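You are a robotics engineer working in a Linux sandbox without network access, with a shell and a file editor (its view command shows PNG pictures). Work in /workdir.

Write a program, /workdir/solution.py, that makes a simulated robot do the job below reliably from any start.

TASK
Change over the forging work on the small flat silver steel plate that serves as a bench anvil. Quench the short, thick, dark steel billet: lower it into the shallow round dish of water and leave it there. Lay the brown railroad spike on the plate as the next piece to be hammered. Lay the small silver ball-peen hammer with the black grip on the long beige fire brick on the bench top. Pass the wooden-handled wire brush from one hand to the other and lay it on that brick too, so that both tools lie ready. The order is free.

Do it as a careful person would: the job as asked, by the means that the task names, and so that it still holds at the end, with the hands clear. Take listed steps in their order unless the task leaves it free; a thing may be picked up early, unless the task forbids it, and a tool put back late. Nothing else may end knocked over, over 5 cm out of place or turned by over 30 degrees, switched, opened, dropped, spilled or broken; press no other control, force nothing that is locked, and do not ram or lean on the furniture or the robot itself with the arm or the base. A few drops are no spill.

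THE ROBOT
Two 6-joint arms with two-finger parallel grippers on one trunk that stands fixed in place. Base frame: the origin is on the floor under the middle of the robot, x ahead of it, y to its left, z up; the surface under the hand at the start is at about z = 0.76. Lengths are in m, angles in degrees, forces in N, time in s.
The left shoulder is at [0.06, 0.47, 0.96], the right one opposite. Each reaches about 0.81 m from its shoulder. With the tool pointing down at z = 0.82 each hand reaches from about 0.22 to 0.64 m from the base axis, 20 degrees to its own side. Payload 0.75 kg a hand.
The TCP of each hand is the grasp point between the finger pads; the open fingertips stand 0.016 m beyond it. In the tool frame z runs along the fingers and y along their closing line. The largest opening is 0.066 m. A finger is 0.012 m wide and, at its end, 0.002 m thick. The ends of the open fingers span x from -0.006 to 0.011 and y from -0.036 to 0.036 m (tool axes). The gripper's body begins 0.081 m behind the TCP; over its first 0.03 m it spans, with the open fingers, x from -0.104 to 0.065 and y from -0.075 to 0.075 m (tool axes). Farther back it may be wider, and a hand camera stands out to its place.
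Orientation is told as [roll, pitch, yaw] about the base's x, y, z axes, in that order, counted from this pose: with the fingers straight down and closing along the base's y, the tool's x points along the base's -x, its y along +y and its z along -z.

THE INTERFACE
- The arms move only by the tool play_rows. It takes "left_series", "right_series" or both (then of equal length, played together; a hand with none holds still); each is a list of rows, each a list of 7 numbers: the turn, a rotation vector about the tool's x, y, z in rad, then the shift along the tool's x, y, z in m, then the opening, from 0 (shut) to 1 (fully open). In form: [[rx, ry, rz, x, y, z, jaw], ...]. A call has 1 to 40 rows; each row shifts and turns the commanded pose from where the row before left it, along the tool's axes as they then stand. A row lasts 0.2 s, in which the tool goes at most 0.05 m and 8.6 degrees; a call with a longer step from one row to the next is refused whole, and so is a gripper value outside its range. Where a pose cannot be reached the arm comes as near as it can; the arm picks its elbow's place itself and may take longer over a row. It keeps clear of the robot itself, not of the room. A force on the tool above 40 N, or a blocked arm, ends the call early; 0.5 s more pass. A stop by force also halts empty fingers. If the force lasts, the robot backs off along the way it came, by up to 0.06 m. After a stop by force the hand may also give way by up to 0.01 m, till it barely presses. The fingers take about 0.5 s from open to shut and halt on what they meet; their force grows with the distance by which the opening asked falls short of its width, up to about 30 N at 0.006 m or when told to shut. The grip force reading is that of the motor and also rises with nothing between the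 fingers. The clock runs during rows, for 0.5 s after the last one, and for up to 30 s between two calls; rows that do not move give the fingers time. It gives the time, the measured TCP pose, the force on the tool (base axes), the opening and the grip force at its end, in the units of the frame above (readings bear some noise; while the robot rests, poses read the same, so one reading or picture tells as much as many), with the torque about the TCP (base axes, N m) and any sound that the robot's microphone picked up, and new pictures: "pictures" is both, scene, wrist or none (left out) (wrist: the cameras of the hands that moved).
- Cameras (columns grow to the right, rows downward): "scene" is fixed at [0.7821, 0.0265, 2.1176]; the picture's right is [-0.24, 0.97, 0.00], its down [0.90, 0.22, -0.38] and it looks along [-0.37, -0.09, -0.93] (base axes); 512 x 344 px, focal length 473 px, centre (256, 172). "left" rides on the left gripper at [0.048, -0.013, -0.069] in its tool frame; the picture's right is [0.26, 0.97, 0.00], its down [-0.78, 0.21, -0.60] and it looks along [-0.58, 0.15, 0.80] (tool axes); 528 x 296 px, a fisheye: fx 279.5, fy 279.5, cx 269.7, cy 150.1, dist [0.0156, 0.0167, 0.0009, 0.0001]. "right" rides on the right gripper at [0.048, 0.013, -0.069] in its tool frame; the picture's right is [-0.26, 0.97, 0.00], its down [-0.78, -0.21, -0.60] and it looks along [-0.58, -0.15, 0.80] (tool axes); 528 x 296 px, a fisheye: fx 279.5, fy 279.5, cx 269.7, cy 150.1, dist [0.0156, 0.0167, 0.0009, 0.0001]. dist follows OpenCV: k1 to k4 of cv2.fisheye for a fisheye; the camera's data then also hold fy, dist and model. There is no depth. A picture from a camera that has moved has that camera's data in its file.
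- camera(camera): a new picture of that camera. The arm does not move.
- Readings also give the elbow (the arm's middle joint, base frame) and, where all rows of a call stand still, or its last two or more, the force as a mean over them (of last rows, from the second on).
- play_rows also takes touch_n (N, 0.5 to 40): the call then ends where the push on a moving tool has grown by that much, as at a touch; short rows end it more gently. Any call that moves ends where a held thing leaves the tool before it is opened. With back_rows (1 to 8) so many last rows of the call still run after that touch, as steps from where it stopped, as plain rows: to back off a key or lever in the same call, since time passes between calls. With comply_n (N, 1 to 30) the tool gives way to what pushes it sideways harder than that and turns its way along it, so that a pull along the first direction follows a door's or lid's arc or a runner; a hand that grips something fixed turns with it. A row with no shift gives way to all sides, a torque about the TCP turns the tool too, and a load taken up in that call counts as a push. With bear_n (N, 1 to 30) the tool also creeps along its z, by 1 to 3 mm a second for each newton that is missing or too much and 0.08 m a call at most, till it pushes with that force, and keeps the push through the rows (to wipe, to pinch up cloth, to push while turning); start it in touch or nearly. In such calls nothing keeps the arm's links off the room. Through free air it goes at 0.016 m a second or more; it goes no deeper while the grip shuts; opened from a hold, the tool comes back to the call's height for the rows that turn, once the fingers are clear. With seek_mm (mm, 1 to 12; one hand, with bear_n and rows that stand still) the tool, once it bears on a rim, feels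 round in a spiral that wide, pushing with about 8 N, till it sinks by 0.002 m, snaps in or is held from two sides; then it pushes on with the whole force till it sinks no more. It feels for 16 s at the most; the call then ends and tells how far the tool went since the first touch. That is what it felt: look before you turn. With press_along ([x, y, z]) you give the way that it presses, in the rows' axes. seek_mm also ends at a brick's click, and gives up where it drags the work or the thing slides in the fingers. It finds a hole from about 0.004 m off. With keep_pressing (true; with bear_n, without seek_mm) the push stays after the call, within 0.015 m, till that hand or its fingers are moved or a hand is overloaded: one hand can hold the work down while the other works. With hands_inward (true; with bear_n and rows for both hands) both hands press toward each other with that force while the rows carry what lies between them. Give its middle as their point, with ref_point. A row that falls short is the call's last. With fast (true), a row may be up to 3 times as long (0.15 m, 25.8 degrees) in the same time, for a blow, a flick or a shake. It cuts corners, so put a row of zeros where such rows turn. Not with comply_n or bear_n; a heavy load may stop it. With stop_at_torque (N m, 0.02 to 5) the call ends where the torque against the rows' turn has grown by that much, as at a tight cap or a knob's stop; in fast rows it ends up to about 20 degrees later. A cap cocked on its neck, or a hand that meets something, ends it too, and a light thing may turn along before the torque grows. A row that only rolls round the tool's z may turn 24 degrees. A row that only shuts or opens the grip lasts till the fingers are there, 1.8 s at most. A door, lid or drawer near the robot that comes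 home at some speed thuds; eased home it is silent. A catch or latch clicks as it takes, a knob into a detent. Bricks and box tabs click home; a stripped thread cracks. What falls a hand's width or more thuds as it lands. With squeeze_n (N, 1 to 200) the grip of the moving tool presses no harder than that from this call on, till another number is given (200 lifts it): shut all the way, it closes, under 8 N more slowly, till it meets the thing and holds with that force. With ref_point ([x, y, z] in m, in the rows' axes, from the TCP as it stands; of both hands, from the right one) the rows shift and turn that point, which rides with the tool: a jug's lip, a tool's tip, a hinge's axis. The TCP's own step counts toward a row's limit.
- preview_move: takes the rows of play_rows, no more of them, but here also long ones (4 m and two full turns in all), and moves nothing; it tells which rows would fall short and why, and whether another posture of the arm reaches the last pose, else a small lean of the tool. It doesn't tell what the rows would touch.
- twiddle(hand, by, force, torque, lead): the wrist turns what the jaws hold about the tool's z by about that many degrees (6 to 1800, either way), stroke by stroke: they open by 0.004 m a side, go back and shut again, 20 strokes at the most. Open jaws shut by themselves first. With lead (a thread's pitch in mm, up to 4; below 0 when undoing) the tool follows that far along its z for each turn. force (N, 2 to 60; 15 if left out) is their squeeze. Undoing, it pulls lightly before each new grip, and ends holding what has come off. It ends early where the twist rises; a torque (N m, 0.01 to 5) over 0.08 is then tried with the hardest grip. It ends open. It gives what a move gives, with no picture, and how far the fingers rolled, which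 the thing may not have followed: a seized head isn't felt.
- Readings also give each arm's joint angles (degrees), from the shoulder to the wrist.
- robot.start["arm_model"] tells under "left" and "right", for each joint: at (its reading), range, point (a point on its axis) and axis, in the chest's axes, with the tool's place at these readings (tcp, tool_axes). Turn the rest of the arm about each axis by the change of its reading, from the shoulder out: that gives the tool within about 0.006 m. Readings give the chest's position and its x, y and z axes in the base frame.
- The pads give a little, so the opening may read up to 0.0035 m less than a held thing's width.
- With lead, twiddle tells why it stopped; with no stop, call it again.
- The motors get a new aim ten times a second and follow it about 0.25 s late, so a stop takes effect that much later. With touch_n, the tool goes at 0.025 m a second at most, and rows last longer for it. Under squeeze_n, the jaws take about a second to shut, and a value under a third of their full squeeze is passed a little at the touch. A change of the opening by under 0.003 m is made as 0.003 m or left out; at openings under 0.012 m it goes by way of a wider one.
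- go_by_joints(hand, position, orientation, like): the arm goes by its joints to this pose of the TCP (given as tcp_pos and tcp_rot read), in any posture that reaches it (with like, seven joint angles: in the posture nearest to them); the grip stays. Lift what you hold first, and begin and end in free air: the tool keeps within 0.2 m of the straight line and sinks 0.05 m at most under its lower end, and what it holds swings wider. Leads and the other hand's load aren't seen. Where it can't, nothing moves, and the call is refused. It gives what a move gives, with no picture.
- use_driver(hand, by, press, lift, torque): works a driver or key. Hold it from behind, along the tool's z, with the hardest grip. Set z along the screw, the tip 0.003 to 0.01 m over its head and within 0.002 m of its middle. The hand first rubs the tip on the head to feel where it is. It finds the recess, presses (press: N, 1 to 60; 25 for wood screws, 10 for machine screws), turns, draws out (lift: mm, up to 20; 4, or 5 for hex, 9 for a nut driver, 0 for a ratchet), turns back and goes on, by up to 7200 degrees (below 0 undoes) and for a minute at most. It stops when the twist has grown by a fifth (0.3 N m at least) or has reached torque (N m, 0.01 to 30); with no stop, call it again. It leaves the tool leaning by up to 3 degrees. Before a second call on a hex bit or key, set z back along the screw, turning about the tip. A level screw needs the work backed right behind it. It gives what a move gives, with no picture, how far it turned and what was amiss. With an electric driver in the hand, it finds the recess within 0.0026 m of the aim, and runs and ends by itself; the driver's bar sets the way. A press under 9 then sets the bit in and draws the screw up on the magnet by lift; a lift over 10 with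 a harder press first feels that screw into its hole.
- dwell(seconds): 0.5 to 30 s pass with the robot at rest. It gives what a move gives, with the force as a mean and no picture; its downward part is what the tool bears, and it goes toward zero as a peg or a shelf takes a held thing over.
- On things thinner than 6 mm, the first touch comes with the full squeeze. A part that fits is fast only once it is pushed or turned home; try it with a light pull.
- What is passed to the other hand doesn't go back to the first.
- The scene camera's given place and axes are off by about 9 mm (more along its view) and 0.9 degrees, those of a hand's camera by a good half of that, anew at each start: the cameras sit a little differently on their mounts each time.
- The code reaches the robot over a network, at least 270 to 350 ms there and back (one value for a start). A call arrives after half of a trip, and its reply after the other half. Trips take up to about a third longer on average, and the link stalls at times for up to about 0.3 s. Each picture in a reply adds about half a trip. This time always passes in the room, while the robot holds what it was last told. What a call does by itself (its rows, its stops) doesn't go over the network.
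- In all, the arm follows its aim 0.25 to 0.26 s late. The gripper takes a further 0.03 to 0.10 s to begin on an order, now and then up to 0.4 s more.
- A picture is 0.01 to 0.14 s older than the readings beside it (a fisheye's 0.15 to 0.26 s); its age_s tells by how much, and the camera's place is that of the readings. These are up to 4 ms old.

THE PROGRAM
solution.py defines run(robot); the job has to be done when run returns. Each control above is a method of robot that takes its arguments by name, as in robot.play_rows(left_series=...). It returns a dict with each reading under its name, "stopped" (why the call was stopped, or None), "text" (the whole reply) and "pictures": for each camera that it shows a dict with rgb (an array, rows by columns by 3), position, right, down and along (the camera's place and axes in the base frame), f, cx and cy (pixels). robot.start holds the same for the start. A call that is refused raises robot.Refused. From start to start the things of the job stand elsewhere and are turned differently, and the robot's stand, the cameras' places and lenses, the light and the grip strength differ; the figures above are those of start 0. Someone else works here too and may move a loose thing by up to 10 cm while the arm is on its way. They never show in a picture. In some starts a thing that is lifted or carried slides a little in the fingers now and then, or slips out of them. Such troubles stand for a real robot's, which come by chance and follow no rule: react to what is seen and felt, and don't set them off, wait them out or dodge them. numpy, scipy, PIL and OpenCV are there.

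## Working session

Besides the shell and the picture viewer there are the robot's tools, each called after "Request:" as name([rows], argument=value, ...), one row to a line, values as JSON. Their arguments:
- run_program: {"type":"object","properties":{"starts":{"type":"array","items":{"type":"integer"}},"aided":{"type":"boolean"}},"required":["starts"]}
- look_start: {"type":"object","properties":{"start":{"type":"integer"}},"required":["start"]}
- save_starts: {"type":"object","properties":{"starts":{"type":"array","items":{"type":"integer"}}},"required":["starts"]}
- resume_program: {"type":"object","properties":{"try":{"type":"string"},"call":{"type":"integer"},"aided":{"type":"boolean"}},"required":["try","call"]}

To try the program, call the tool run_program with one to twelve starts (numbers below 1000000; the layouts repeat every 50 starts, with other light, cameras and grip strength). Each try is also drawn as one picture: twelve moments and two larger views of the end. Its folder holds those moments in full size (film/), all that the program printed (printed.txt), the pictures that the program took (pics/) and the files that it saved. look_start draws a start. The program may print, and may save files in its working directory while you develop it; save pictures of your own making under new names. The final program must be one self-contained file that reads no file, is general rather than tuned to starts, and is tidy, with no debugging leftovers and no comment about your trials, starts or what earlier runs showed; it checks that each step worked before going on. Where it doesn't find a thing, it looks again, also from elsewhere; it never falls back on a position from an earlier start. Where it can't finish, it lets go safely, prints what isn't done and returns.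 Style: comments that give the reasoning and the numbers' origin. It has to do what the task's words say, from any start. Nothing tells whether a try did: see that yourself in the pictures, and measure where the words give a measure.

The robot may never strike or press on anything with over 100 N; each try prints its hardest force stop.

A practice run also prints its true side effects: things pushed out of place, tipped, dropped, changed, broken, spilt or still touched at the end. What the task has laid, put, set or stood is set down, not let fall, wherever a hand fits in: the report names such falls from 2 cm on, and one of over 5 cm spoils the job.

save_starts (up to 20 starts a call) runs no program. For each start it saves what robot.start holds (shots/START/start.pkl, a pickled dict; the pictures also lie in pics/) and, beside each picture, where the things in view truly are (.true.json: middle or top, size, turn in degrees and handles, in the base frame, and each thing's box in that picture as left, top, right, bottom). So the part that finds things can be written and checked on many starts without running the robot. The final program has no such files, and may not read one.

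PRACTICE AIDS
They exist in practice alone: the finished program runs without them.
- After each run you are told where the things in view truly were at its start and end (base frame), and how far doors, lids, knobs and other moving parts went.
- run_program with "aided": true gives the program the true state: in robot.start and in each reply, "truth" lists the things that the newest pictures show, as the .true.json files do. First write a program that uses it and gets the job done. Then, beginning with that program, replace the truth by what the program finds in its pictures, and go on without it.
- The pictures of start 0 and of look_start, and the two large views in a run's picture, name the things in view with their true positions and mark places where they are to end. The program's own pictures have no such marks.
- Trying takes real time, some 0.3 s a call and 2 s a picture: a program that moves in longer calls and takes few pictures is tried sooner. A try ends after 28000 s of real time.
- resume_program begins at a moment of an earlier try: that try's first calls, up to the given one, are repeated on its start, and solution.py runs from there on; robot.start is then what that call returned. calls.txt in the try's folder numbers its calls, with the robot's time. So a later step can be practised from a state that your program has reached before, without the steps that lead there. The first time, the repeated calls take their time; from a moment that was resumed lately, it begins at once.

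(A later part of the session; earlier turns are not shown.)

```bash
cd /workdir/dev && wc -l parts/*.py dbg.py build.py && cat build.py && cat parts/p1_geometry.py parts/p2_shapes.py
```

```text
  176 parts/p1_geometry.py
  117 parts/p2_shapes.py
  138 parts/p3_view.py
  251 parts/p4_align.py
  126 parts/p5_arm.py
  149 parts/p6_cell.py
  208 parts/p7_plan.py
  276 parts/p8_job.py
   77 dbg.py
    5 build.py
 1523 total
import glob,sys
def text(): return ''.join(open(f).read() for f in sorted(glob.glob('/workdir/dev/parts/p*.py')))
if __name__=='__main__':
    open('/workdir/dev/sol.py','w').write(text())
    open('/workdir/solution.py','w').write(text()+''.join(open(f).read() for f in sys.argv[1:]))
from collections import namedtuple
from copy import copy
from itertools import product

import cv2
import numpy as np
from scipy.spatial.transform import Rotation

HANDS = ("left", "right")
BENCH_Z = 0.76      # bench top, from the robot's description
FULL_OPEN = 0.066   # largest opening of the jaws
MM, DEG = 1e-3, np.pi / 180
UP = np.array([0.0, 0.0, 1.0])


class Trouble(Exception):
    """A step didn't work; the job looks at the bench again and goes on from what it finds."""


# ------------------------------------------------------------------ geometry
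#
# A pose is (x, y, z, yaw, pitch, roll) in m and rad. A thing's x axis runs from its tail to its
# head, and its origin lies on whatever it rests on. A hand's origin is its TCP, its z axis runs up
# the fingers and its x axis is the way its camera faces; pitch swings the fingers that way.

TOOL = np.array([-1, 1, -1])  # the robot's tool axes are a hand's axes with these signs


def turn(rotvec):
    return Rotation.from_rotvec(rotvec).as_matrix()


def turn_between(a, b):
    """Rotation vector, in base axes, that takes the axes a to the axes b."""
    return Rotation.from_matrix(b @ a.T).as_rotvec()


def wrap(angle, period=2 * np.pi):
    return (angle + period / 2) % period - period / 2


def axes_of(pose):
    return Rotation.from_euler("ZYX", pose[..., 3:] * [1, -1, 1]).as_matrix()


def pose_of(position, axes):
    return np.r_[position, Rotation.from_matrix(axes).as_euler("ZYX") * [1, -1, 1]]


def pose_at(x=0, y=0, z=0, yaw=0, pitch=0, roll=0):
    return np.array([x, y, z, yaw, pitch, roll], float)


def to_base(pose, points):
    return points @ axes_of(pose).T + pose[:3]


def to_local(pose, points):
    return (points - pose[:3]) @ axes_of(pose)


def compose(pose, local):
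    """The pose that is `local` as seen from `pose`."""
    return pose_of(to_base(pose, local[:3]), axes_of(pose) @ axes_of(local))


def relative(pose, other):
    """The pose `other` as seen from `pose`."""
    return pose_of(to_local(pose, other[:3]), axes_of(pose).T @ axes_of(other))


def read_pose(reply, hand):
    """TCP and tool axes as the robot reads them."""
    axes = Rotation.from_euler("xyz", reply[hand + "_tcp_rot"], degrees=True).as_matrix()
    return np.array(reply[hand + "_tcp_pos"]), axes * TOOL


class Chain:
    """Kinematics of one arm, from the model that the robot gives of itself."""

    def __init__(self, start, hand):
        model = start["arm_model"][hand]
        origin = np.array(start["chest position"])
        self.hand = hand
        self.joints = [i for i, (low, high) in enumerate(model["range"]) if high > low]
        self.home = np.radians(model["at"])[self.joints]
        self.low, self.high = np.radians(model["range"])[self.joints].T
        self.points = np.array(model["point"])[self.joints] + origin
        self.axes = np.array(model["axis"])[self.joints]
        self.axes /= np.linalg.norm(self.axes, axis=1, keepdims=True)
        self.tcp = np.array(model["tcp"]) + origin
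        self.tool = Rotation.from_matrix(np.array(model["tool_axes"]).T).as_matrix()
        self.shoulder, elbow, wrist = self.points[[1, 2, 4]]
        self.reach = np.linalg.norm(elbow - self.shoulder) + np.linalg.norm(wrist - elbow)
        self.hand_length = np.linalg.norm(self.tcp - wrist)

    def read(self, reply):
        return np.radians(reply[self.hand + "_joint angles"])[self.joints]

    def forward(self, q):
        """TCP, tool axes, and a point on and the direction of each joint's axis."""
        rot, shift, points, axes = np.eye(3), np.zeros(3), [], []
        for step, point, axis in zip(turn(self.axes * (q - self.home)[:, None]), self.points, self.axes):
            points.append(rot @ point + shift)
            axes.append(rot @ axis)
            shift = shift + rot @ (point - step @ point)
            rot = rot @ step
        return rot @ self.tcp + shift, rot @ self.tool, np.array(points), np.array(axes)

    def link_balls(self, q):
        """The upper arm and the forearm as balls (x, y, z, radius)."""
        shoulder, elbow, wrist = self.forward(q)[2][[1, 2, 4]]
        points = np.vstack([np.linspace(shoulder, elbow, 10), np.linspace(elbow, wrist, 10)])
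        return np.c_[points, np.full(len(points), 0.05)]

    def bearing(self, point):
        """Direction of a point from the shoulder."""
        return np.arctan2(point[1] - self.shoulder[1], point[0] - self.shoulder[0])

    def inverse(self, tcp, tool):
        """Joint angles of the usual, elbow-up posture for a pose; None if there are none."""
        wrist = tcp - self.hand_length * tool[:, 2]
        if np.linalg.norm(wrist - self.shoulder) > self.reach:
            return None
        # Waist and wrist roll are turned to about the right place, Newton's method does the rest.
        q = self.home.copy()
        swing = wrap(self.bearing(wrist) - self.bearing(self.points[4]))
        q[0] += swing * np.sign(self.axes[0, 2])
        q[5] += turn_between(turn(UP * swing) @ self.tool, tool)[2] * np.sign(self.axes[5, 2])
        for _ in range(20):
            at, axes, points, directions = self.forward(q)
            miss = np.r_[tcp - at, turn_between(axes, tool)]
            if np.linalg.norm(miss) < 1e-4:
                return wrap(q)
            slope = np.c_[np.cross(directions, at - points), directions].T
            step = np.linalg.lstsq(slope, miss, rcond=1e-3)[0]
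            q = q + step * min(1, 0.5 / np.abs(step).max())
        return None

    def path(self, start, end, step):
        """Hand poses from start to end, about `step` apart.

        The wrist swings round the shoulder, so all of the way is within reach if both ends are,
        and the hand turns the way round that keeps its roll joint off the stops.
        """
        def polar(pose):
            wrist = to_base(pose, UP * self.hand_length)
            bearing = self.bearing(wrist)
            radius = np.linalg.norm((wrist - self.shoulder)[:2])
            return np.array([bearing, radius, wrist[2], wrap(pose[3] - bearing), *pose[4:]])

        a, b = polar(start), polar(end)
        # A turn of 1 rad moves the far parts of the hand and its load by about 0.25 m.
        length = np.linalg.norm((b - a) * [max(a[1], b[1]), 1, 1, 0.25, 0.25, 0.25])
        poses = np.linspace(a, b, int(length / step) + 2)[1:]
        # Stop short of the stretched-out arm, where the joints would race.
        farthest = np.sqrt((0.975 * self.reach) ** 2 - (poses[:, 2] - self.shoulder[2]) ** 2)
        bearing, radius = poses[:, 0].copy(), np.minimum(poses[:, 1], farthest)
        poses[:, :2] = self.shoulder[:2] + radius[:, None] * np.c_[np.cos(bearing), np.sin(bearing)]
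        poses[:, 3] += bearing
        poses[:, :3] -= self.hand_length * axes_of(poses)[:, :, 2]
        return poses


# The hand as balls (x, y, z, radius in mm; one side, the other is its mirror image). A finger's y
# counts from its pad. The body: hand camera, finger rail, the block opposite the camera, wrist.
FINGER_BALLS = np.array([(-8, 1, -13, 2), (2, 1, -13, 2), (-8, 4, 0, 5), (3, 4, 0, 5), (-11, 9, 15, 7),
                         (8, 9, 15, 7), (-18, 14, 35, 10), (18, 14, 35, 10), (0, 12, 55, 20)]) * MM
BODY_BALLS = np.array([(-54, 13, 78, 13), (0, 15, 85, 33), (0, 50, 85, 33), (90, 5, 113, 33), (50, 0, 120, 20),
                       (0, 0, 140, 45), (0, 0, 190, 45)]) * MM


def hand_balls(pose, opening):
    half = np.vstack([FINGER_BALLS + [0, opening / 2, 0, 0], BODY_BALLS])
    balls = np.vstack([half, half * [1, -1, 1, 1]])
    return np.c_[to_base(pose, balls[:, :3]), balls[:, 3]]


# -------------------------------------------------------------------- things
#
# The things are the same from start to start; their outlines (mm) and colours were measured in
# close-ups. Colours are (lightness, red - blue, green - grey) in log units, relative to the bench.

LIGHT, WARM = 0, 1
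WOOD, RUST, CLAY = (0.1, 0.23, 0.02), (-0.07, 0.26, -0.035), (0.27, 0.16, 0.03)
STEEL, DARK_STEEL, RUBBER = (0.1, -0.04, 0.01), (-0.14, -0.09, -0.02), (-0.33, 0, 0)
BRIGHT, ENAMEL = (0.28, -0.03, 0), (-0.22, -0.04, 0)

# An outline runs counter-clockwise round a level face. It is looked for in the picture's
# `channel`; `sign` is 1 where the face stands out from its surroundings in that channel, and 0
# where that depends on the background and on how the shadows fall.
Outline = namedtuple("Outline", "points normals colour channel sign")


def outline(corners, z, colour, channel, sign, closed=True):
    """Points every 4 mm along a polygon at the height z, with their outward normals."""
    corners = np.array([(*corner, z) for corner in corners], float)
    points, normals = [], []
    for a, b in zip(corners, np.roll(corners, -1, axis=0) if closed else corners[1:]):
        length = np.linalg.norm(b - a)
        count = max(1, round(length / (4 if length > 40 else 2.5)))  # short edges fix the ends: more weight
        points += [a + (b - a) * (i + 0.5) / count for i in range(count)]
        normals += [np.cross(b - a, UP) / length] * count
    return Outline(np.array(points) * MM, np.array(normals), np.array(colour, np.float32), channel, sign)


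def box(length, width):
    return [(-length / 2, -width / 2), (length / 2, -width / 2), (length / 2, width / 2), (-length / 2, width / 2)]


def circle(radius):
    return [(radius * np.cos(a), radius * np.sin(a)) for a in np.arange(72) * 5 * DEG]


def mirrored(corners):
    return [(x, -y) for x, y in corners[::-1]]


def both_sides(half):
    """A polygon that is symmetric about its long axis, from its left half listed head to tail."""
    return mirrored(half) + half


SPIKE = [(-80, 0), (-56, -8), (68.5, -8), (68.5, -11.5), (80.5, -9.5), (79.5, 24.5), (68.5, 25.5), (68.5, 8), (-56, 8)]
BRUSH = both_sides([(133, 4), (128, 12), (119, 15.5), (10, 15.5), (-17, 10.5), (-121, 12.5), (-131, 10.5), (-136, 4)])
HAMMER_STEEL = [(-5, -7.5), (105, -8), (106, -16), (109, -20), (107, -27), (115, -33), (123, -27), (120, -19),
                (125, -11), (125, 10), (120, 27), (123, 32), (123, 59), (106, 59), (106, 32), (109, 27), (105, 10),
                (-5, 8.5)]
HAMMER_GRIP = [(-5, 13.5), (-120, 15.5), (-126, 11), (-126, -9), (-120, -13.5), (-5, -11.5)]


class Shape:
    """One way a thing can lie; lengths are given in mm.

    period: the turn after which it looks the same; top: its height; balance: x of its centre of
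    mass; width: across where it is gripped; tips: how high above its foot the fingertips belong.
    """

    def __init__(self, outlines, period, top, balance=0, width=0, tips=0):
        self.outlines, self.period = outlines, period * DEG
        self.top, self.balance, self.width, self.tips = np.array([top, balance, width, tips]) * MM
        self.points = np.vstack([o.points for o in outlines])
        self.normals = np.vstack([o.normals for o in outlines])
        self.radius = np.linalg.norm(self.points[:, :2], axis=1).max()

    def outside(self, pose, points):
        """How far points are, seen from above, outside the thing at a pose; negative inside."""
        local = to_local(pose, points)[:, :2]
        if not self.period:
            return np.linalg.norm(local, axis=1) - self.radius
        offsets = local[:, None] - self.points[:, :2]
        distances = np.linalg.norm(offsets, axis=-1)
        nearest, each = distances.argmin(1), np.arange(len(points))
        return distances[each, nearest] * np.sign((offsets[each, nearest] * self.normals[nearest, :2]).sum(1))

    def centre(self, pose):
        """The point under the centre of mass."""
        return to_base(pose, np.array([self.balance, 0, 0]))

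    def footprint(self, pose):
        """Points (as balls of no size) round the thing's underside."""
        points = to_base(pose, self.points[::3] * [1, 1, 0])
        return np.c_[points, np.zeros(len(points))]

    def body(self, pose):
        """Balls that cover the thing with 4 mm to spare."""
        inside = (self.points - 7 * MM * self.normals) * [1, 1, 0]
        points = np.vstack([inside + UP * z for z in (7 * MM, self.top - 7 * MM)])
        return np.c_[to_base(pose, points), np.full(len(points), 11 * MM)]


def spike(corners):
    return Shape([outline(corners, 15, RUST, WARM, 1)], 360, 16, balance=10, width=16, tips=1.5)


def hammer(steel, grip):
    outlines = [outline(steel, 14.5, STEEL, LIGHT, 0), outline(grip, 14, RUBBER, LIGHT, 0, closed=False)]
    return Shape(outlines, 360, 24, balance=54, width=21, tips=1.5)


# For each thing its usual way of lying, then those in which it may land after a slip.
SHAPES = {
    "brick": [Shape([outline(box(228.5, 115), 63, CLAY, WARM, 1)], 180, 64)],
    "dish": [Shape([outline(circle(47.6), 11.5, BRIGHT, LIGHT, 1), outline(circle(67.7), 39, ENAMEL, LIGHT, 0)], 0, 41)],
    "plate": [Shape([outline(box(110, 70), 8, BRIGHT, LIGHT, 1)], 180, 8)],
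    "hammer": [hammer(HAMMER_STEEL, HAMMER_GRIP), hammer(mirrored(HAMMER_STEEL), mirrored(HAMMER_GRIP))],
    # The pads hold the brush best with their very ends on its wooden back, 26 to 40 mm up.
    "brush": [Shape([outline(BRUSH, 33, WOOD, WARM, 1)], 360, 40, balance=37, width=30, tips=18)],
    "spike": [spike(SPIKE), spike(mirrored(SPIKE))],
    "billet": [Shape([outline(box(90, 28), 22, DARK_STEEL, LIGHT, 0)], 180, 22, width=28, tips=3)],
}
GOALS = {"hammer": "brick", "brush": "brick", "billet": "dish", "spike": "plate"}
FLOORS = {"bench": 0, "dish": 4 * MM, "plate": 8 * MM, "brick": 64 * MM}  # where a load comes to lie
```

```bash
cd /workdir/dev && cat parts/p3_view.py parts/p4_align.py
```

```text
# ------------------------------------------------------------------ pictures

def sample(image, pixels):
    """Bilinear values of an image at an array of pixel positions; 0 outside it."""
    flat = pixels.reshape(-1, 2).astype(np.float32)
    padded = np.vstack([flat, np.zeros((-len(flat) % 512, 2), np.float32)]).reshape(-1, 512, 2)
    values = cv2.remap(image, padded, None, cv2.INTER_LINEAR)
    return values.reshape(-1, *image.shape[2:])[:len(flat)].reshape(*pixels.shape[:-1], *image.shape[2:])


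def slopes(image, blur):
    """Gradient (d/dcolumn, d/drow), scaled so that a sharp step of height h reads about h."""
    smooth = cv2.GaussianBlur(image, (0, 0), blur)
    scale = 2.5 * np.hypot(blur, 0.8) / 8
    return np.dstack([cv2.Sobel(smooth, -1, 1, 0, scale=scale), cv2.Sobel(smooth, -1, 0, 1, scale=scale)])


def edge_votes(slope, normals, sign):
    """From -1 to 1: how well the gradients agree with an edge that has these outward normals.

    Steps well over 0.12 (12 % in brightness) all count alike, so that a hard shadow edge
    doesn't outweigh the fainter true edge beside it, while stains count for little.
    """
    across = slope[..., 0] * normals[..., 0] + slope[..., 1] * normals[..., 1]
    along = slope[..., 0] * normals[..., 1] - slope[..., 1] * normals[..., 0]
    power = across ** 2 + along ** 2 + 0.12 ** 2
    return np.where(sign, -across * np.abs(across), across ** 2 - along ** 2) / power


class View:
    """One picture, its lens, and which of its pixels show the bench rather than the robot."""

    def __init__(self, picture):
        self.picture = picture
        self.position = np.array(picture["position"], float)
        self.axes = Rotation.from_matrix(np.array([picture[k] for k in ("right", "down", "along")]).T).as_matrix()
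        # Logarithms make the steps at edges independent of exposure and colour cast.
        red, green, blue = np.moveaxis(np.log(picture["rgb"].astype(np.float32) + 12), -1, 0)
        light = (red + green + blue) / 3
        self.channels = {LIGHT: light, WARM: red - blue + 0.3 * light}
        self.colours = np.dstack([light, red - blue, green - (red + blue) / 2])
        self.clear = np.zeros(light.shape, np.float32)
        self.clear[3:-3, 3:-3] = 1

    def project(self, points, position, axes):
        """Pixels of base-frame points; position and axes may be stacks of camera poses."""
        lens = self.picture
        x, y, z = np.moveaxis((points - position[..., None, :]) @ axes, -1, 0)
        if "dist" in lens:
            radius = np.hypot(x, y) + 1e-9
            angle = np.arctan2(radius, z)
            scale = angle * np.polyval([*lens["dist"][::-1], 1], angle ** 2) / radius
        else:
            scale = 1 / np.maximum(z, 1e-3)
        return np.stack([lens["cx"] + lens["f"] * x * scale, lens["cy"] + lens.get("fy", lens["f"]) * y * scale], -1)

    def project_edges(self, points, tangents, position, axes):
        """Pixels of edge points, and the unit normals there (outward, for faces seen from above)."""
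        pixels = self.project(points, position, axes)
        ahead = self.project(points + tangents * MM, position, axes) - pixels
        ahead /= np.linalg.norm(ahead, axis=-1, keepdims=True) + 1e-9
        return pixels, np.stack([-ahead[..., 1], ahead[..., 0]], -1)

    def hide_polygon(self, pixels):
        polygon = [np.clip(pixels, -4000, 4000).astype(np.int32)]
        cv2.fillPoly(self.clear, polygon, 0)
        cv2.polylines(self.clear, polygon, True, 0, 8)

    def hide_balls(self, balls):
        centres = self.project(balls[:, :3], self.position, self.axes)
        sines = np.minimum(balls[:, 3] / np.linalg.norm(balls[:, :3] - self.position, axis=1), 1)
        for (column, row), radius in zip(centres, self.picture["f"] * np.arcsin(sines)):
            cv2.circle(self.clear, (round(column), round(row)), int(radius) + 1, 0, -1)

    def without(self, points):
        """A copy in which the edges through these points don't count."""
        view = copy(self)
        view.clear = self.clear.copy()
        view.hide_balls(np.c_[points, np.full(len(points), 3 * MM)])
        return view

    def shows(self, points):
        return sample(self.clear, self.project(points, self.position, self.axes)) > 0.99

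    def balance_colours(self):
        """Count colours from that of the bench, which fills most of the working area."""
        grid = np.stack(np.meshgrid(np.arange(0.25, 0.66, 0.01), np.arange(-0.45, 0.45, 0.01), BENCH_Z), -1)
        grid = grid.reshape(-1, 3)
        pixels = self.project(grid[self.shows(grid)], self.position, self.axes)
        self.colours -= np.median(sample(self.colours, pixels) if len(pixels) > 50 else self.colours[::9, 9], axis=0)

    def likeness(self, pixels, colour):
        """From 0 to 1: how much pixels look like a colour. Lightness counts little, for the shadows."""
        misfit = (((sample(self.colours, pixels) - colour) / np.float32([0.4, 0.12, 0.06])) ** 2).sum(-1)
        return 1 / (1 + misfit ** 2)


def sweep(views, shape, base, low, high):
    """The best place of a shape, lying level at the height `base`, between the corners low and high.

    The pictures are redrawn as a map of the plane of each outline, where the outline has its true
    size wherever it lies; all places and turns are then tried. An edge counts as far as the colour
    4 mm inside it is right. Gives the share of the outline that was found, and the pose.
    """
    cell, bins = 2 * MM, 32
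    pad = int(shape.radius / cell) + 2
    rows, cols = (int((b - a) / cell) + 1 for a, b in zip(low, high))
    x, y = np.meshgrid(*(a + cell * np.arange(-pad, n + pad) for a, n in zip(low, (rows, cols))), indexing="ij")
    directions = np.arange(bins) * 2 * np.pi / bins
    normals = np.stack([np.cos(directions), np.sin(directions)], -1).astype(np.float32)
    maps = []
    for o in shape.outlines:
        total, seen_by = np.zeros((bins, *x.shape), np.float32), 0
        for view in views:
            pixels = view.project(np.dstack([x, y, np.full_like(x, base + o.points[0, 2])]), view.position, view.axes)
            slope = slopes(sample(cv2.GaussianBlur(view.channels[o.channel], (0, 0), 0.6), pixels), 0.8)
            like = cv2.blur(view.likeness(pixels, o.colour), (2, 2))
            clear = cv2.erode(sample(view.clear, pixels), np.ones((3, 3)))
            for layer, normal in zip(total, normals):
                votes = edge_votes(slope, normal[::-1], o.sign)
                layer += np.minimum(votes, votes * np.roll(like, np.round(2 * normal).astype(int), (0, 1))) * clear
            seen_by = seen_by + clear
        total /= np.maximum(seen_by, 1)
        maps.append(total)
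    best, pose = -np.inf, None
    for yaw in np.arange(0, shape.period + 1e-6, 2.5 * DEG):
        total, rot = np.zeros((rows, cols), np.float32), turn(UP * yaw)[:2]
        for o, votes in zip(shape.outlines, maps):
            cells = np.round(o.points @ rot.T / cell).astype(int) + pad
            facing = np.round((np.arctan2(o.normals[:, 1], o.normals[:, 0]) + yaw) * bins / 2 / np.pi)
            for (i, j), k in zip(cells, facing.astype(int) % bins):
                total += votes[k, i:i + rows, j:j + cols]
        i, j = np.unravel_index(total.argmax(), total.shape)
        if total[i, j] > best:
            best, pose = total[i, j], pose_at(low[0] + i * cell, low[1] + j * cell, base, yaw)
    return best / len(shape.points), pose


class EdgeFit:
    """Fits a model's edges to a picture.

    `edges(ys)` gives the pixels and outward normals of the model's edge points for a stack of
    parameter vectors; the parameters have mean 0 and the covariance `prior` before the fit.
    """

    def __init__(self, view, edges, channel, sign, prior):
        self.view, self.edges, self.channel, self.sign, self.prior = view, edges, channel, sign, prior
        self.y = np.zeros(len(prior))
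        self.information = np.zeros_like(prior)

    def slopes(self, blur):
        return {channel: slopes(image, blur) for channel, image in self.view.channels.items()}

    def read(self, fields, pixels):
        return np.where((self.channel == LIGHT)[:, None], sample(fields[LIGHT], pixels), sample(fields[WARM], pixels))

    def search(self):
        """Random search over the prior, from a blurred picture to a sharp one."""
        random = np.random.default_rng(0)
        root = np.linalg.cholesky(self.prior)

        def draw(count):
            return random.normal(size=(count, len(root))) @ root.T

        reach = np.median(np.linalg.norm(self.edges(draw(40))[0] - self.edges(self.y[None])[0], axis=-1))
        ys = draw(int(np.clip(100 * reach, 300, 3000))) * 1.2
        for blur in (4, 3, 2.2, 1.6, 1.2, 1):
            if blur > max(reach / 2, 1.2):
                continue
            fields, score = self.slopes(blur), []
            for part in np.array_split(ys, len(ys) // 300 + 1):
                pixels, normals = self.edges(part)
                votes = edge_votes(self.read(fields, pixels), normals, self.sign)
                score.append(((votes - 0.1) * sample(self.view.clear, pixels)).sum(1))
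            # Among equally good fits the one nearer the prior's middle wins.
            score = np.concatenate(score) - 0.3 * (np.linalg.solve(root, ys.T) ** 2).sum(0)
            best = ys[np.argsort(-score)[:20]]
            ys = np.vstack([best, np.repeat(best, 20, axis=0) + draw(400) * min(0.5, 1.3 * blur / reach)])
        self.y = best[0]

    def refine(self, use=True):
        """Gauss-Newton on the distances to the nearest edges; notes which points found one."""
        fields, steps = self.slopes(0.8), np.sqrt(np.diag(self.prior)) * 0.01
        prior_information = np.linalg.inv(self.prior)
        for window in (3.5, 3, 2.5, 2, 2):
            pixels, normals = self.edges(np.vstack([self.y, self.y + np.diag(steps)]))
            jacobian = ((pixels[1:] - pixels[0]) * normals[0]).sum(-1).T / steps
            offsets = np.arange(-window, window + 0.1, 0.25)
            line = pixels[0] + offsets[:, None, None] * normals[0]
            slope = self.read(fields, line)
            rise = -(slope * normals[0]).sum(-1)
            strength = np.where(self.sign, rise, np.abs(rise))
            peak = np.zeros(strength.shape, bool)
            peak[1:-1] = (strength[1:-1] > strength[:-2]) & (strength[1:-1] >= strength[2:])
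            votes = np.maximum(edge_votes(slope, normals[0], self.sign), 0) * peak
            nearest = (votes / (1 + (offsets[:, None] / window) ** 2)).argmax(0)
            miss = offsets[nearest]
            self.visible = sample(self.view.clear, line).min(0) > 0.99
            self.votes = votes[nearest, np.arange(len(miss))] * self.visible / (1 + (miss / 1.5) ** 4)
            # Neighbouring points err alike, so each counts as if it were good to 1.2 px only.
            weight = self.votes * use / 1.2 ** 2
            self.information = jacobian.T @ (jacobian * weight[:, None])
            self.y = self.y + np.linalg.solve(self.information + prior_information,
                                              jacobian.T @ (weight * miss) - prior_information @ self.y)


# Corners of the open finger on the tool's +y side as the hand camera sees it (tool axes, mm):
# far end of the outer edge, the two corners of the tip, far end of the inner edge.
FINGER = np.array([(18.3, 54.5, -30), (8.8, 34.5, 16), (-1, 33, 16), (-18.4, 38, -30)]) * MM
MOUNT_SPREAD = np.array([0.4 * DEG] * 3 + [4 * MM, 4 * MM, 5 * MM])  # "a good half" of 9 mm and 0.9 degrees


def finger_edges():
    shares = (np.linspace(0.15, 0.97, 24), np.linspace(0.2, 0.8, 8), np.linspace(0.03, 1.2, 24))
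    points = np.vstack([a + np.outer(t, b - a) for a, b, t in zip(FINGER, FINGER[1:], shares)])
    tangents = np.vstack([[(b - a) / np.linalg.norm(b - a)] * len(t) for a, b, t in zip(FINGER, FINGER[1:], shares)])
    return np.vstack([points, points * [1, -1, 1]]), np.vstack([tangents, tangents * [-1, 1, -1]])


class Map:
    """Where the things are, and how far the arms and cameras are from what they report.

    The arms' readings are off by several degrees, which offsets at the six joints explain well.
    One Kalman filter holds those offsets, the cameras' mounts and the things' poses,
    so every picture of known things also sharpens the hand-eye calibration.
    """

    def __init__(self, start):
        self.chains = {hand: Chain(start, hand) for hand in HANDS}
        self.slots, spreads = {}, []
        blocks = {"scene": [0.8 * DEG] * 3 + [10 * MM, 10 * MM, 16 * MM]}
        for hand in HANDS:
            blocks[hand, "joints"] = np.array([1.5, 1.2, 1.2, 3, 3, 3.5]) * DEG
            blocks[hand, "shift"] = [8 * MM] * 3
            blocks[hand, "mount"] = MOUNT_SPREAD
        blocks.update({name: [1.0] * 6 for name in SHAPES})
        for key, spread in blocks.items():
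            self.slots[key] = slice(len(spreads), len(spreads) + len(spread))
            spreads += list(spread)
        self.x, self.cov = np.zeros(len(spreads)), np.diag(np.square(spreads))
        self.shapes = {}   # how each thing lies, for those whose place is known
        self.mounts = {}   # nominal pose of each hand camera in its tool frame
        for hand in HANDS:
            view, (tcp, tool) = View(start["pictures"][hand]), read_pose(start, hand)
            self.mounts[hand] = (view.position - tcp) @ tool, tool.T @ view.axes
            # The joint offsets turn the tool by degrees but move its TCP by millimetres only.
            q = self.chains[hand].read(start)
            slope = self.jacobian(lambda x: self.tool_pose(hand, q, x)[0])
            self.absorb(slope, np.eye(3) * (3 * MM) ** 2, np.zeros(3), np.zeros((3, 3)))

    def __getitem__(self, key):
        return self.x[self.slots[key]].copy()

    def jacobian(self, function):
        middle = function(self.x)
        return np.array([(function(self.x + step) - middle) / 1e-5 for step in np.eye(len(self.x)) * 1e-5]).T

    def absorb(self, slope, noise, y, after):
        """Take in that y = slope (x - self.x) + noise came out as y, with the covariance `after`."""
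        before = slope @ self.cov @ slope.T + noise
        gain = np.linalg.solve(before, slope @ self.cov).T
        self.x = self.x + gain @ y
        self.cov = self.cov - gain @ (before - after) @ gain.T
        self.cov = (self.cov + self.cov.T) / 2

    def tool_pose(self, hand, q, x=None):
        """True TCP and tool axes at the joint readings q."""
        x = self.x if x is None else x
        tcp, tool, _, _ = self.chains[hand].forward(q + x[self.slots[hand, "joints"]])
        return tcp + x[self.slots[hand, "shift"]], tool

    def mount(self, hand, error):
        position, axes = self.mounts[hand]
        return position + error[..., 3:], turn(error[..., :3]) @ axes

    def camera_pose(self, view, x):
        if view.name == "scene":
            error = x[self.slots["scene"]]
            return view.told[0] + error[3:], turn(error[:3]) @ view.told[1]
        tcp, tool = self.tool_pose(view.name, self.chains[view.name].read(view.reply), x)
        position, axes = self.mount(view.name, x[self.slots[view.name, "mount"]])
        return tcp + tool @ position, tool @ axes

    def fit_mount(self, reply, hand):
        """Find the camera's place on its hand from the dark, fully open fingers in its picture."""
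        view, (points, tangents) = View(reply["pictures"][hand]), finger_edges()
        view.channels[LIGHT] *= -1
        slot = self.slots[hand, "mount"]
        fit = EdgeFit(view, lambda ys: view.project_edges(points, tangents, *self.mount(hand, self.x[slot] + ys)),
                      np.full(len(points), LIGHT), np.ones(len(points)), self.cov[slot, slot].copy())
        fit.search()
        fit.refine()
        support = fit.votes.sum() / max(fit.visible.sum(), 1)
        if support > 0.5:
            after = np.linalg.inv(fit.information / 2 + np.linalg.inv(fit.prior))
            self.absorb(np.eye(len(self.x))[slot], 0, fit.y, after)
        return support

    def hand_pose(self, reply, hand):
        tcp, tool = self.tool_pose(hand, self.chains[hand].read(reply))
        return pose_of(tcp, tool * TOOL)

    def arm_balls(self, reply, hand):
        return np.vstack([hand_balls(self.hand_pose(reply, hand), reply[hand + "_grip_width"]),
                          self.chains[hand].link_balls(self.chains[hand].read(reply))])

    def view(self, reply, name):
        """A picture of a reply, with its camera's calibrated pose and the robot masked out."""
        view = View(reply["pictures"][name])
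        view.name, view.reply, view.told = name, reply, (view.position, view.axes)
        view.position, view.axes = self.camera_pose(view, self.x)
        for hand in HANDS:
            if hand == name:
                self.hide_fingers(view, reply[hand + "_grip_width"])
            else:
                view.hide_balls(self.arm_balls(reply, hand))
        return view

    def hide_fingers(self, view, width):
        outer, tip, heel, inner = FINGER - [0, (FULL_OPEN - width) / 2, 0]
        # Once the jaws leave their stop, the fingers' bosses rise over the outer edge, up to the tips' level.
        outer = tip + 1.5 * (outer - tip) if width > 0.06 else tip + [0, 0.3, 0]
        corners = np.array([outer, tip, heel, heel + 1.8 * (inner - heel), (-0.03, 0.2, -0.09), (0.03, 0.2, -0.06)])
        rim = np.vstack([np.linspace(a, b, 12) for a, b in zip(corners, np.roll(corners, -1, axis=0))])
        for side in (1, -1):
            view.hide_polygon(view.project(rim * [1, side, 1], *self.mount(view.name, self[view.name, "mount"])))

    def put(self, name, shape, pose, spread, view=None):
        """Start a thing's estimate afresh; found in `view`, it shares that camera's error."""
        slot = self.slots[name]
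        self.x[slot], self.shapes[name] = pose, shape
        link = np.eye(len(self.x))
        link[slot] = 0
        if view is not None:
            middle = to_base(pose, UP * shape.top)
            ray = (middle - view.position) @ view.axes

            def foot(x):
                position, axes = self.camera_pose(view, x)
                down = axes @ ray
                hit = position + down * (middle[2] - position[2]) / down[2]
                return pose_at(*hit[:2], yaw=turn_between(view.axes, axes)[2])

            link[slot] = self.jacobian(foot)
        self.cov = link @ self.cov @ link.T
        self.loosen(name, spread)

    def loosen(self, name, spread):
        self.cov[self.slots[name], self.slots[name]] += np.diag(np.square(spread))

    def fit(self, view, names):
        """Fit the named things and the camera to a picture together; nothing is kept yet."""
        shapes, poses = [self.shapes[name] for name in names], np.array([self[name] for name in names])
        owner, channel, sign, *colour = np.vstack([[(i, o.channel, o.sign, *o.colour)] * len(o.points)
                                                   for i, shape in enumerate(shapes) for o in shape.outlines]).T

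        def edges(ys, inset=0):
            points, tangents = [], []
            for shape, pose in zip(shapes, np.swapaxes(poses + ys[:, 6:].reshape(len(ys), -1, 6), 0, 1)):
                axes = np.swapaxes(axes_of(pose), 1, 2)
                points.append((shape.points - inset * shape.normals) @ axes + pose[:, None, :3])
                tangents.append(np.cross(UP, shape.normals) @ axes)
            return view.project_edges(np.hstack(points), np.hstack(tangents),
                                      view.position + ys[:, 3:6], turn(ys[:, :3]) @ view.axes)

        def seen(x):
            position, axes = self.camera_pose(view, x)
            return np.concatenate([turn_between(view.axes, axes), position, *(x[self.slots[n]] for n in names)])

        # What the filter's model leaves out: sag and play in the arm, and the outlines' own errors.
        slack = [0.01 * DEG] * 3 + [0.1 * MM] * 3 if view.name == "scene" else [0.25 * DEG] * 3 + [1.2 * MM] * 3
        noise = np.diag(np.square(slack + [0.8 * MM, 0.8 * MM, 0.5 * MM, 0.4 * DEG, 0.2 * DEG, 0.2 * DEG] * len(names)))
        slope = self.jacobian(seen)
        fit = EdgeFit(view, edges, channel, sign, slope @ self.cov @ slope.T + noise)
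        fit.search()
        fit.refine()
        votes = fit.votes * view.likeness(edges(fit.y[None], 4 * MM)[0][0], np.transpose(colour))
        fit.slope, fit.noise, fit.owner = slope, noise, np.array(names)[owner.astype(int)]
        fit.shown = {name: fit.visible[fit.owner == name].sum() for name in names}
        fit.support = {name: votes[fit.owner == name].sum() / max(fit.shown[name], 10) for name in names}
        return fit

    def keep(self, fit, names):
        """Update the filter from a fit, with the edges of the named things only."""
        fit.refine(np.isin(fit.owner, names))
        self.absorb(fit.slope, fit.noise, fit.y, np.linalg.inv(fit.information + np.linalg.inv(fit.prior)))
        fit.view.position, fit.view.axes = self.camera_pose(fit.view, self.x)
```

```bash
cd /workdir/dev && cat parts/p5_arm.py parts/p6_cell.py
```

```text
# ---------------------------------------------------------------------- arms

# Step lengths per row of 0.2 s: an empty hand, a loaded one, and close to things.
BRISK, STEADY, GENTLE = 0.035, 0.022, 0.012
JAW_ROOM = 9 * MM  # between each open pad and the thing; the hand gets within 3 mm of its aim


class Arm:
    """One arm, told where to go in true poses.

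    The soft joints come to rest up to 10 mm short, and 25 mm more under the billet. So the command
    is kept ahead of the wanted reading by a `lead`, which `settle` learns from what is missing.
    """

    def __init__(self, cell, hand):
        self.cell, self.hand, self.chain = cell, hand, cell.map.chains[hand]
        self.command, self.lead = read_pose(cell.reply, hand), np.zeros(6)
        self.goal, self.opening = self.pose(), FULL_OPEN
        self.load = None
        self.engaged = False  # whether the fingers are down among the things
        # Behind the bench and turned inward, the hand leaves the scene camera a clear view.
        side = np.sign(self.chain.shoulder[1])
        self.rest_pose = pose_at(0.09, 0.22 * side, 1.02, -80 * DEG * side)

    def pose(self):
        return self.cell.map.hand_pose(self.cell.reply, self.hand)

    def width(self):
        return self.cell.reply[self.hand + "_grip_width"]

    def load_pose(self, pose=None):
        """Pose of the thing in the hand, with the hand where it is or at `pose`."""
        return compose(self.pose() if pose is None else pose, relative(self.load.grip, pose_at()))

    def solve(self, pose):
        return self.chain.inverse(pose[:3] - self.cell.map[self.hand, "shift"], axes_of(pose) * TOOL)

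    def rows_along(self, poses):
        """Rows through the poses, within the limits of 0.05 m and 8.6 degrees, and the last command."""
        rows, (tcp, tool) = [], self.command
        for pose in poses:
            q = self.solve(pose)
            if q is None:
                raise Trouble(f"the {self.hand} hand's way is out of reach")
            aim, axes = self.chain.forward(q - self.cell.map[self.hand, "joints"])[:2]
            shift = aim + self.lead[:3] - tcp
            spin = tool.T @ turn_between(tool, turn(self.lead[3:]) @ axes)
            count = int(max(np.linalg.norm(shift) / 0.049, np.linalg.norm(spin) / (8.5 * DEG))) + 1
            for _ in range(count):
                rows.append([*(spin / count).tolist(), *(shift @ tool / count).tolist(), self.opening / FULL_OPEN])
                tool = tool @ turn(spin / count)
            tcp = tcp + shift
        return rows, (tcp, tool)

    def play(self, rows, **options):
        """Play rows; gives why they were stopped, or None. Notices a load that has left the hand."""
        self.cell.reply = self.cell.robot.play_rows(**{self.hand + "_series": rows}, **options)
        stopped = self.cell.reply["stopped"]
        if stopped:
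            tcp, tool = read_pose(self.cell.reply, self.hand)
            if "row's line" in stopped:  # a touch on the way down: the command stays on its line
                self.command = np.r_[self.command[0][:2], tcp[2]], self.command[1]
                self.lead[2] = 0
            else:
                self.command, self.lead = (tcp, tool), np.zeros(6)
            self.goal = self.pose()
        if self.load and self.width() < 0.5 * self.load.shape.width:
            name, self.load = self.load.name, None
            raise Trouble(f"the {name} has slipped out of the {self.hand} hand")
        return stopped

    def wait_rows(self, count):
        return [[0.0] * 6 + [self.opening / FULL_OPEN]] * count

    def move(self, target, step=BRISK, wait=2):
        """Go to a pose. Joint friction can pass for a force, so one stop isn't yet an obstacle."""
        for _ in range(3):
            rows, self.command = self.rows_along(self.chain.path(self.goal, target, step))
            self.goal, rows = target.copy(), rows + self.wait_rows(wait)
            if not any(self.play(rows[i:i + 40]) for i in range(0, len(rows), 40)):
                return
            step = min(step, GENTLE)
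        raise Trouble(f"the {self.hand} hand is held up")

    def settle(self, tolerance):
        """Correct the lead till the hand is within the tolerance of its goal; gives what is left."""
        for tries_left in (3, 2, 1, 0):
            pose = self.pose()
            miss = np.r_[(self.goal - pose)[:3], turn_between(axes_of(pose), axes_of(self.goal))]
            distance = np.linalg.norm(miss * [1, 1, 1, 0.1, 0.1, 0.1])
            if distance < tolerance or not tries_left:
                return distance
            # The lead stays small enough that a hand which is blocked presses with 25 N at most.
            self.lead = np.clip(self.lead + miss, [-0.03, -0.03, -0.018, -0.1, -0.1, -0.1], [0.03, 0.03, 0.06, 0.1, 0.1, 0.1])
            self.move(self.goal, GENTLE)

    def land(self, height):
        """Lower the load till it rests, which should be at this TCP height; gives how much higher it was."""
        for _ in range(4):
            # The soft arm needs 11 mm beyond the touch to push with 6 N, and lags by up to 10 mm more.
            before, target = self.pose()[2], np.r_[self.goal[:2], height - 24 * MM, self.goal[3:]]
            step = max(3 * MM, (before - target[2]) / 30)
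            rows, self.command = self.rows_along(self.chain.path(self.goal, target, step))
            self.goal = target
            touched = self.play(rows + self.wait_rows(2), touch_n=6)
            # A change in the joints' friction can pass for a touch, so an early one must hold twice.
            if not touched or self.pose()[2] < height + 4 * MM or self.pose()[2] > before - 2 * MM:
                break
        return self.pose()[2] - height

    def set_jaws(self, opening):
        self.opening = float(min(opening, FULL_OPEN))
        self.play(self.wait_rows(3))

    def withdraw(self):
        """Open just enough, and draw the fingers straight up."""
        self.load = None
        self.set_jaws(max(self.opening, self.width() + 2 * JAW_ROOM))
        self.move(self.goal + pose_at(z=0.06), GENTLE)
        self.engaged = False


# What a hand holds; `grip` is the hand's pose as seen from the thing.
Load = namedtuple("Load", "name shape grip")


# ------------------------------------------------------------------- looking

WORK_AREA = np.array([(0.2, -0.56), (0.74, 0.52)])  # the part of the bench that the arms reach
SHIFT = 0.12                                        # someone may move a thing by 0.1 m
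LEVEL = np.array([3 * MM, 3 * MM, 0.3 * MM, 2 * DEG, 0.1 * DEG, 0.1 * DEG])  # doubt about a thing just found
# Share of the visible outline that has to be found. In clear view a thing gets 0.35 to 0.8, and the
# likeliest mistake under 0.25; the plain shapes of plate and billet have better doubles.
CONVINCING = {"brick": 0.28, "dish": 0.28, "plate": 0.42, "billet": 0.36, "spike": 0.25, "hammer": 0.28, "brush": 0.28}


class Cell:
    """The robot's latest reply, its arms, and what its cameras tell about the things."""

    def __init__(self, robot):
        self.robot, self.reply, self.map = robot, robot.start, Map(robot.start)
        self.arms = [Arm(self, hand) for hand in HANDS]
        self.expected = set()  # things that should lie where the map last had them
        self.unused_cameras = set(HANDS)
        for hand in HANDS:
            self.map.fit_mount(self.reply, hand)

    def other(self, arm):
        return self.arms[arm is self.arms[0]]

    def picture(self, camera):
        self.reply = {**self.reply, **self.robot.camera(camera=camera)}
        # At the start the dark fingers may have been seen against the robot's dark stand.
        if camera in self.unused_cameras:
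            self.unused_cameras.remove(camera)
            self.map.fit_mount(self.reply, camera)
        return self.map.view(self.reply, camera)

    def views(self, *cameras, show_load=False):
        """New pictures, with the robot and what it holds masked out."""
        views = [self.picture(camera) for camera in cameras]
        for view in views:
            for arm in self.arms:
                if arm.load and not show_load:
                    view.hide_balls(arm.load.shape.body(arm.load_pose()))
            view.balance_colours()
        return views

    def things(self):
        """Shape and pose of each thing that is known, on the bench or in a hand."""
        held = {arm.load.name: (arm.load.shape, arm.load_pose()) for arm in self.arms if arm.load}
        return {**held, **{name: (shape, self.map[name]) for name, shape in self.map.shapes.items()}}

    def note(self, name, shape, pose, view=None):
        self.map.put(name, shape, pose, LEVEL, view)
        self.expected.add(name)

    def forget(self, name):
        self.map.shapes.pop(name, None)

    def depth_in(self, holder, points):
        """How far the outermost of the points is inside the holder's outline."""
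        if holder not in self.map.shapes:
            return -np.inf
        return -self.map.shapes[holder].outside(self.map[holder], np.atleast_2d(points)).max()

    def beneath(self, shape, pose):
        """What a thing at this pose would be resting on."""
        return next((holder for holder in FLOORS if self.depth_in(holder, shape.centre(pose)) > 0), "bench")

    def share_shown(self, views, shape, pose):
        points = to_base(pose, shape.points)
        return np.any([view.shows(points) for view in views], axis=0).mean()

    def convincing(self, name, views, found, shape, pose):
        """A mistake hardly falls just where the thing is expected, so there a thing in shadow passes too."""
        expected = name in self.expected and np.linalg.norm(pose[:2] - self.map[name][:2]) < 15 * MM
        return found > CONVINCING[name] * (0.55 if expected else 1) * max(self.share_shown(views, shape, pose), 0.35)

    def search(self, name, views, area):
        """Look for a thing in an area, in all the ways that it may lie, on the bench or on another thing."""
        for other, shape in self.map.shapes.items():  # an edge belongs to one thing only
            views = [view.without(to_base(self.map[other], shape.points)) for view in views]
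        options = []
        for holder, shape in product(FLOORS if name in GOALS else ["bench"], SHAPES[name]):
            low, high = area
            if holder != "bench":
                if holder not in self.map.shapes:
                    continue
                middle, reach = self.map[holder][:2], self.map.shapes[holder].radius + shape.balance
                low, high = np.maximum(low, middle - reach), np.minimum(high, middle + reach)
            if (high > low).all():
                found, pose = sweep(views, shape, BENCH_Z + FLOORS[holder], low, high)
                if self.convincing(name, views, found, shape, pose):
                    rests = name not in GOALS or self.beneath(shape, pose) == holder
                    options.append((found * (1 if rests else 0.7) * (1 if shape is SHAPES[name][0] else 0.95), shape, pose))
        if options:
            self.note(name, *max(options, key=lambda option: option[0])[1:], views[0])
        return bool(options)

    def still_there(self, name, views):
        """Whether the best match round a thing's known place is that place."""
        shape, known = self.map.shapes[name], self.map[name]
        found, pose = sweep(views, shape, known[2], known[:2] - SHIFT, known[:2] + SHIFT)
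        shift = pose_at(*(pose - known)[:2], yaw=wrap(pose[3] - known[3], shape.period) if shape.period else 0)
        if np.linalg.norm(shift[:2]) > 12 * MM or abs(shift[3]) > 8 * DEG:
            return False
        self.map.loosen(name, 0.7 * shift)
        return self.convincing(name, views, found, shape, pose)

    def follow(self, name, views):
        """Check a thing's place, or find its new one close by; tells whether that worked."""
        if name in self.map.shapes and self.still_there(name, views):
            return True
        self.forget(name)
        return self.search(name, views, self.map[name][:2] + [[-SHIFT], [SHIFT]])

    def seems_moved(self, name, views):
        """For a thing that the hand mostly hides: whether its edges are missing where they should show."""
        fits = [self.map.fit(view, [name]) for view in views]
        shown = sum(fit.shown[name] for fit in fits)
        return shown > 8 and sum(fit.support[name] * fit.shown[name] for fit in fits) / shown < 0.4

    def refine(self, views):
        """Sharpen the map and the calibration with all the known things that the pictures show."""
        sharpened = set()
        for view in views:
            names = [name for name, shape in self.map.shapes.items()
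                     if self.share_shown([view], shape, self.map[name]) > 0.2]
            if names:
                fit = self.map.fit(view, names)
                names = [name for name in names if fit.support[name] > 0.33]
                self.map.keep(fit, names)
                sharpened.update(names)
        return sharpened

    def take_stock(self, views):
        """Check the places of all things that the pictures show, and look for those that are missing."""
        for name, shape in list(self.map.shapes.items()):
            if self.share_shown(views, shape, self.map[name]) > 0.4 and not self.still_there(name, views):
                self.forget(name)
        for name in SHAPES:
            if name not in self.things():
                self.search(name, views, WORK_AREA)
        self.refine(views)

    def check_load(self, arm, views):
        """See how a load sits in the hand: between the pads it may have slid or pivoted."""
        load = arm.load
        self.map.put(load.name, load.shape, arm.load_pose(), [3 * MM, 10 * MM, 6 * MM, 1.5 * DEG, 5 * DEG, DEG])
        if load.name in self.refine(views):
            arm.load = load._replace(grip=relative(self.map[load.name], arm.pose()))
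        self.forget(load.name)
```

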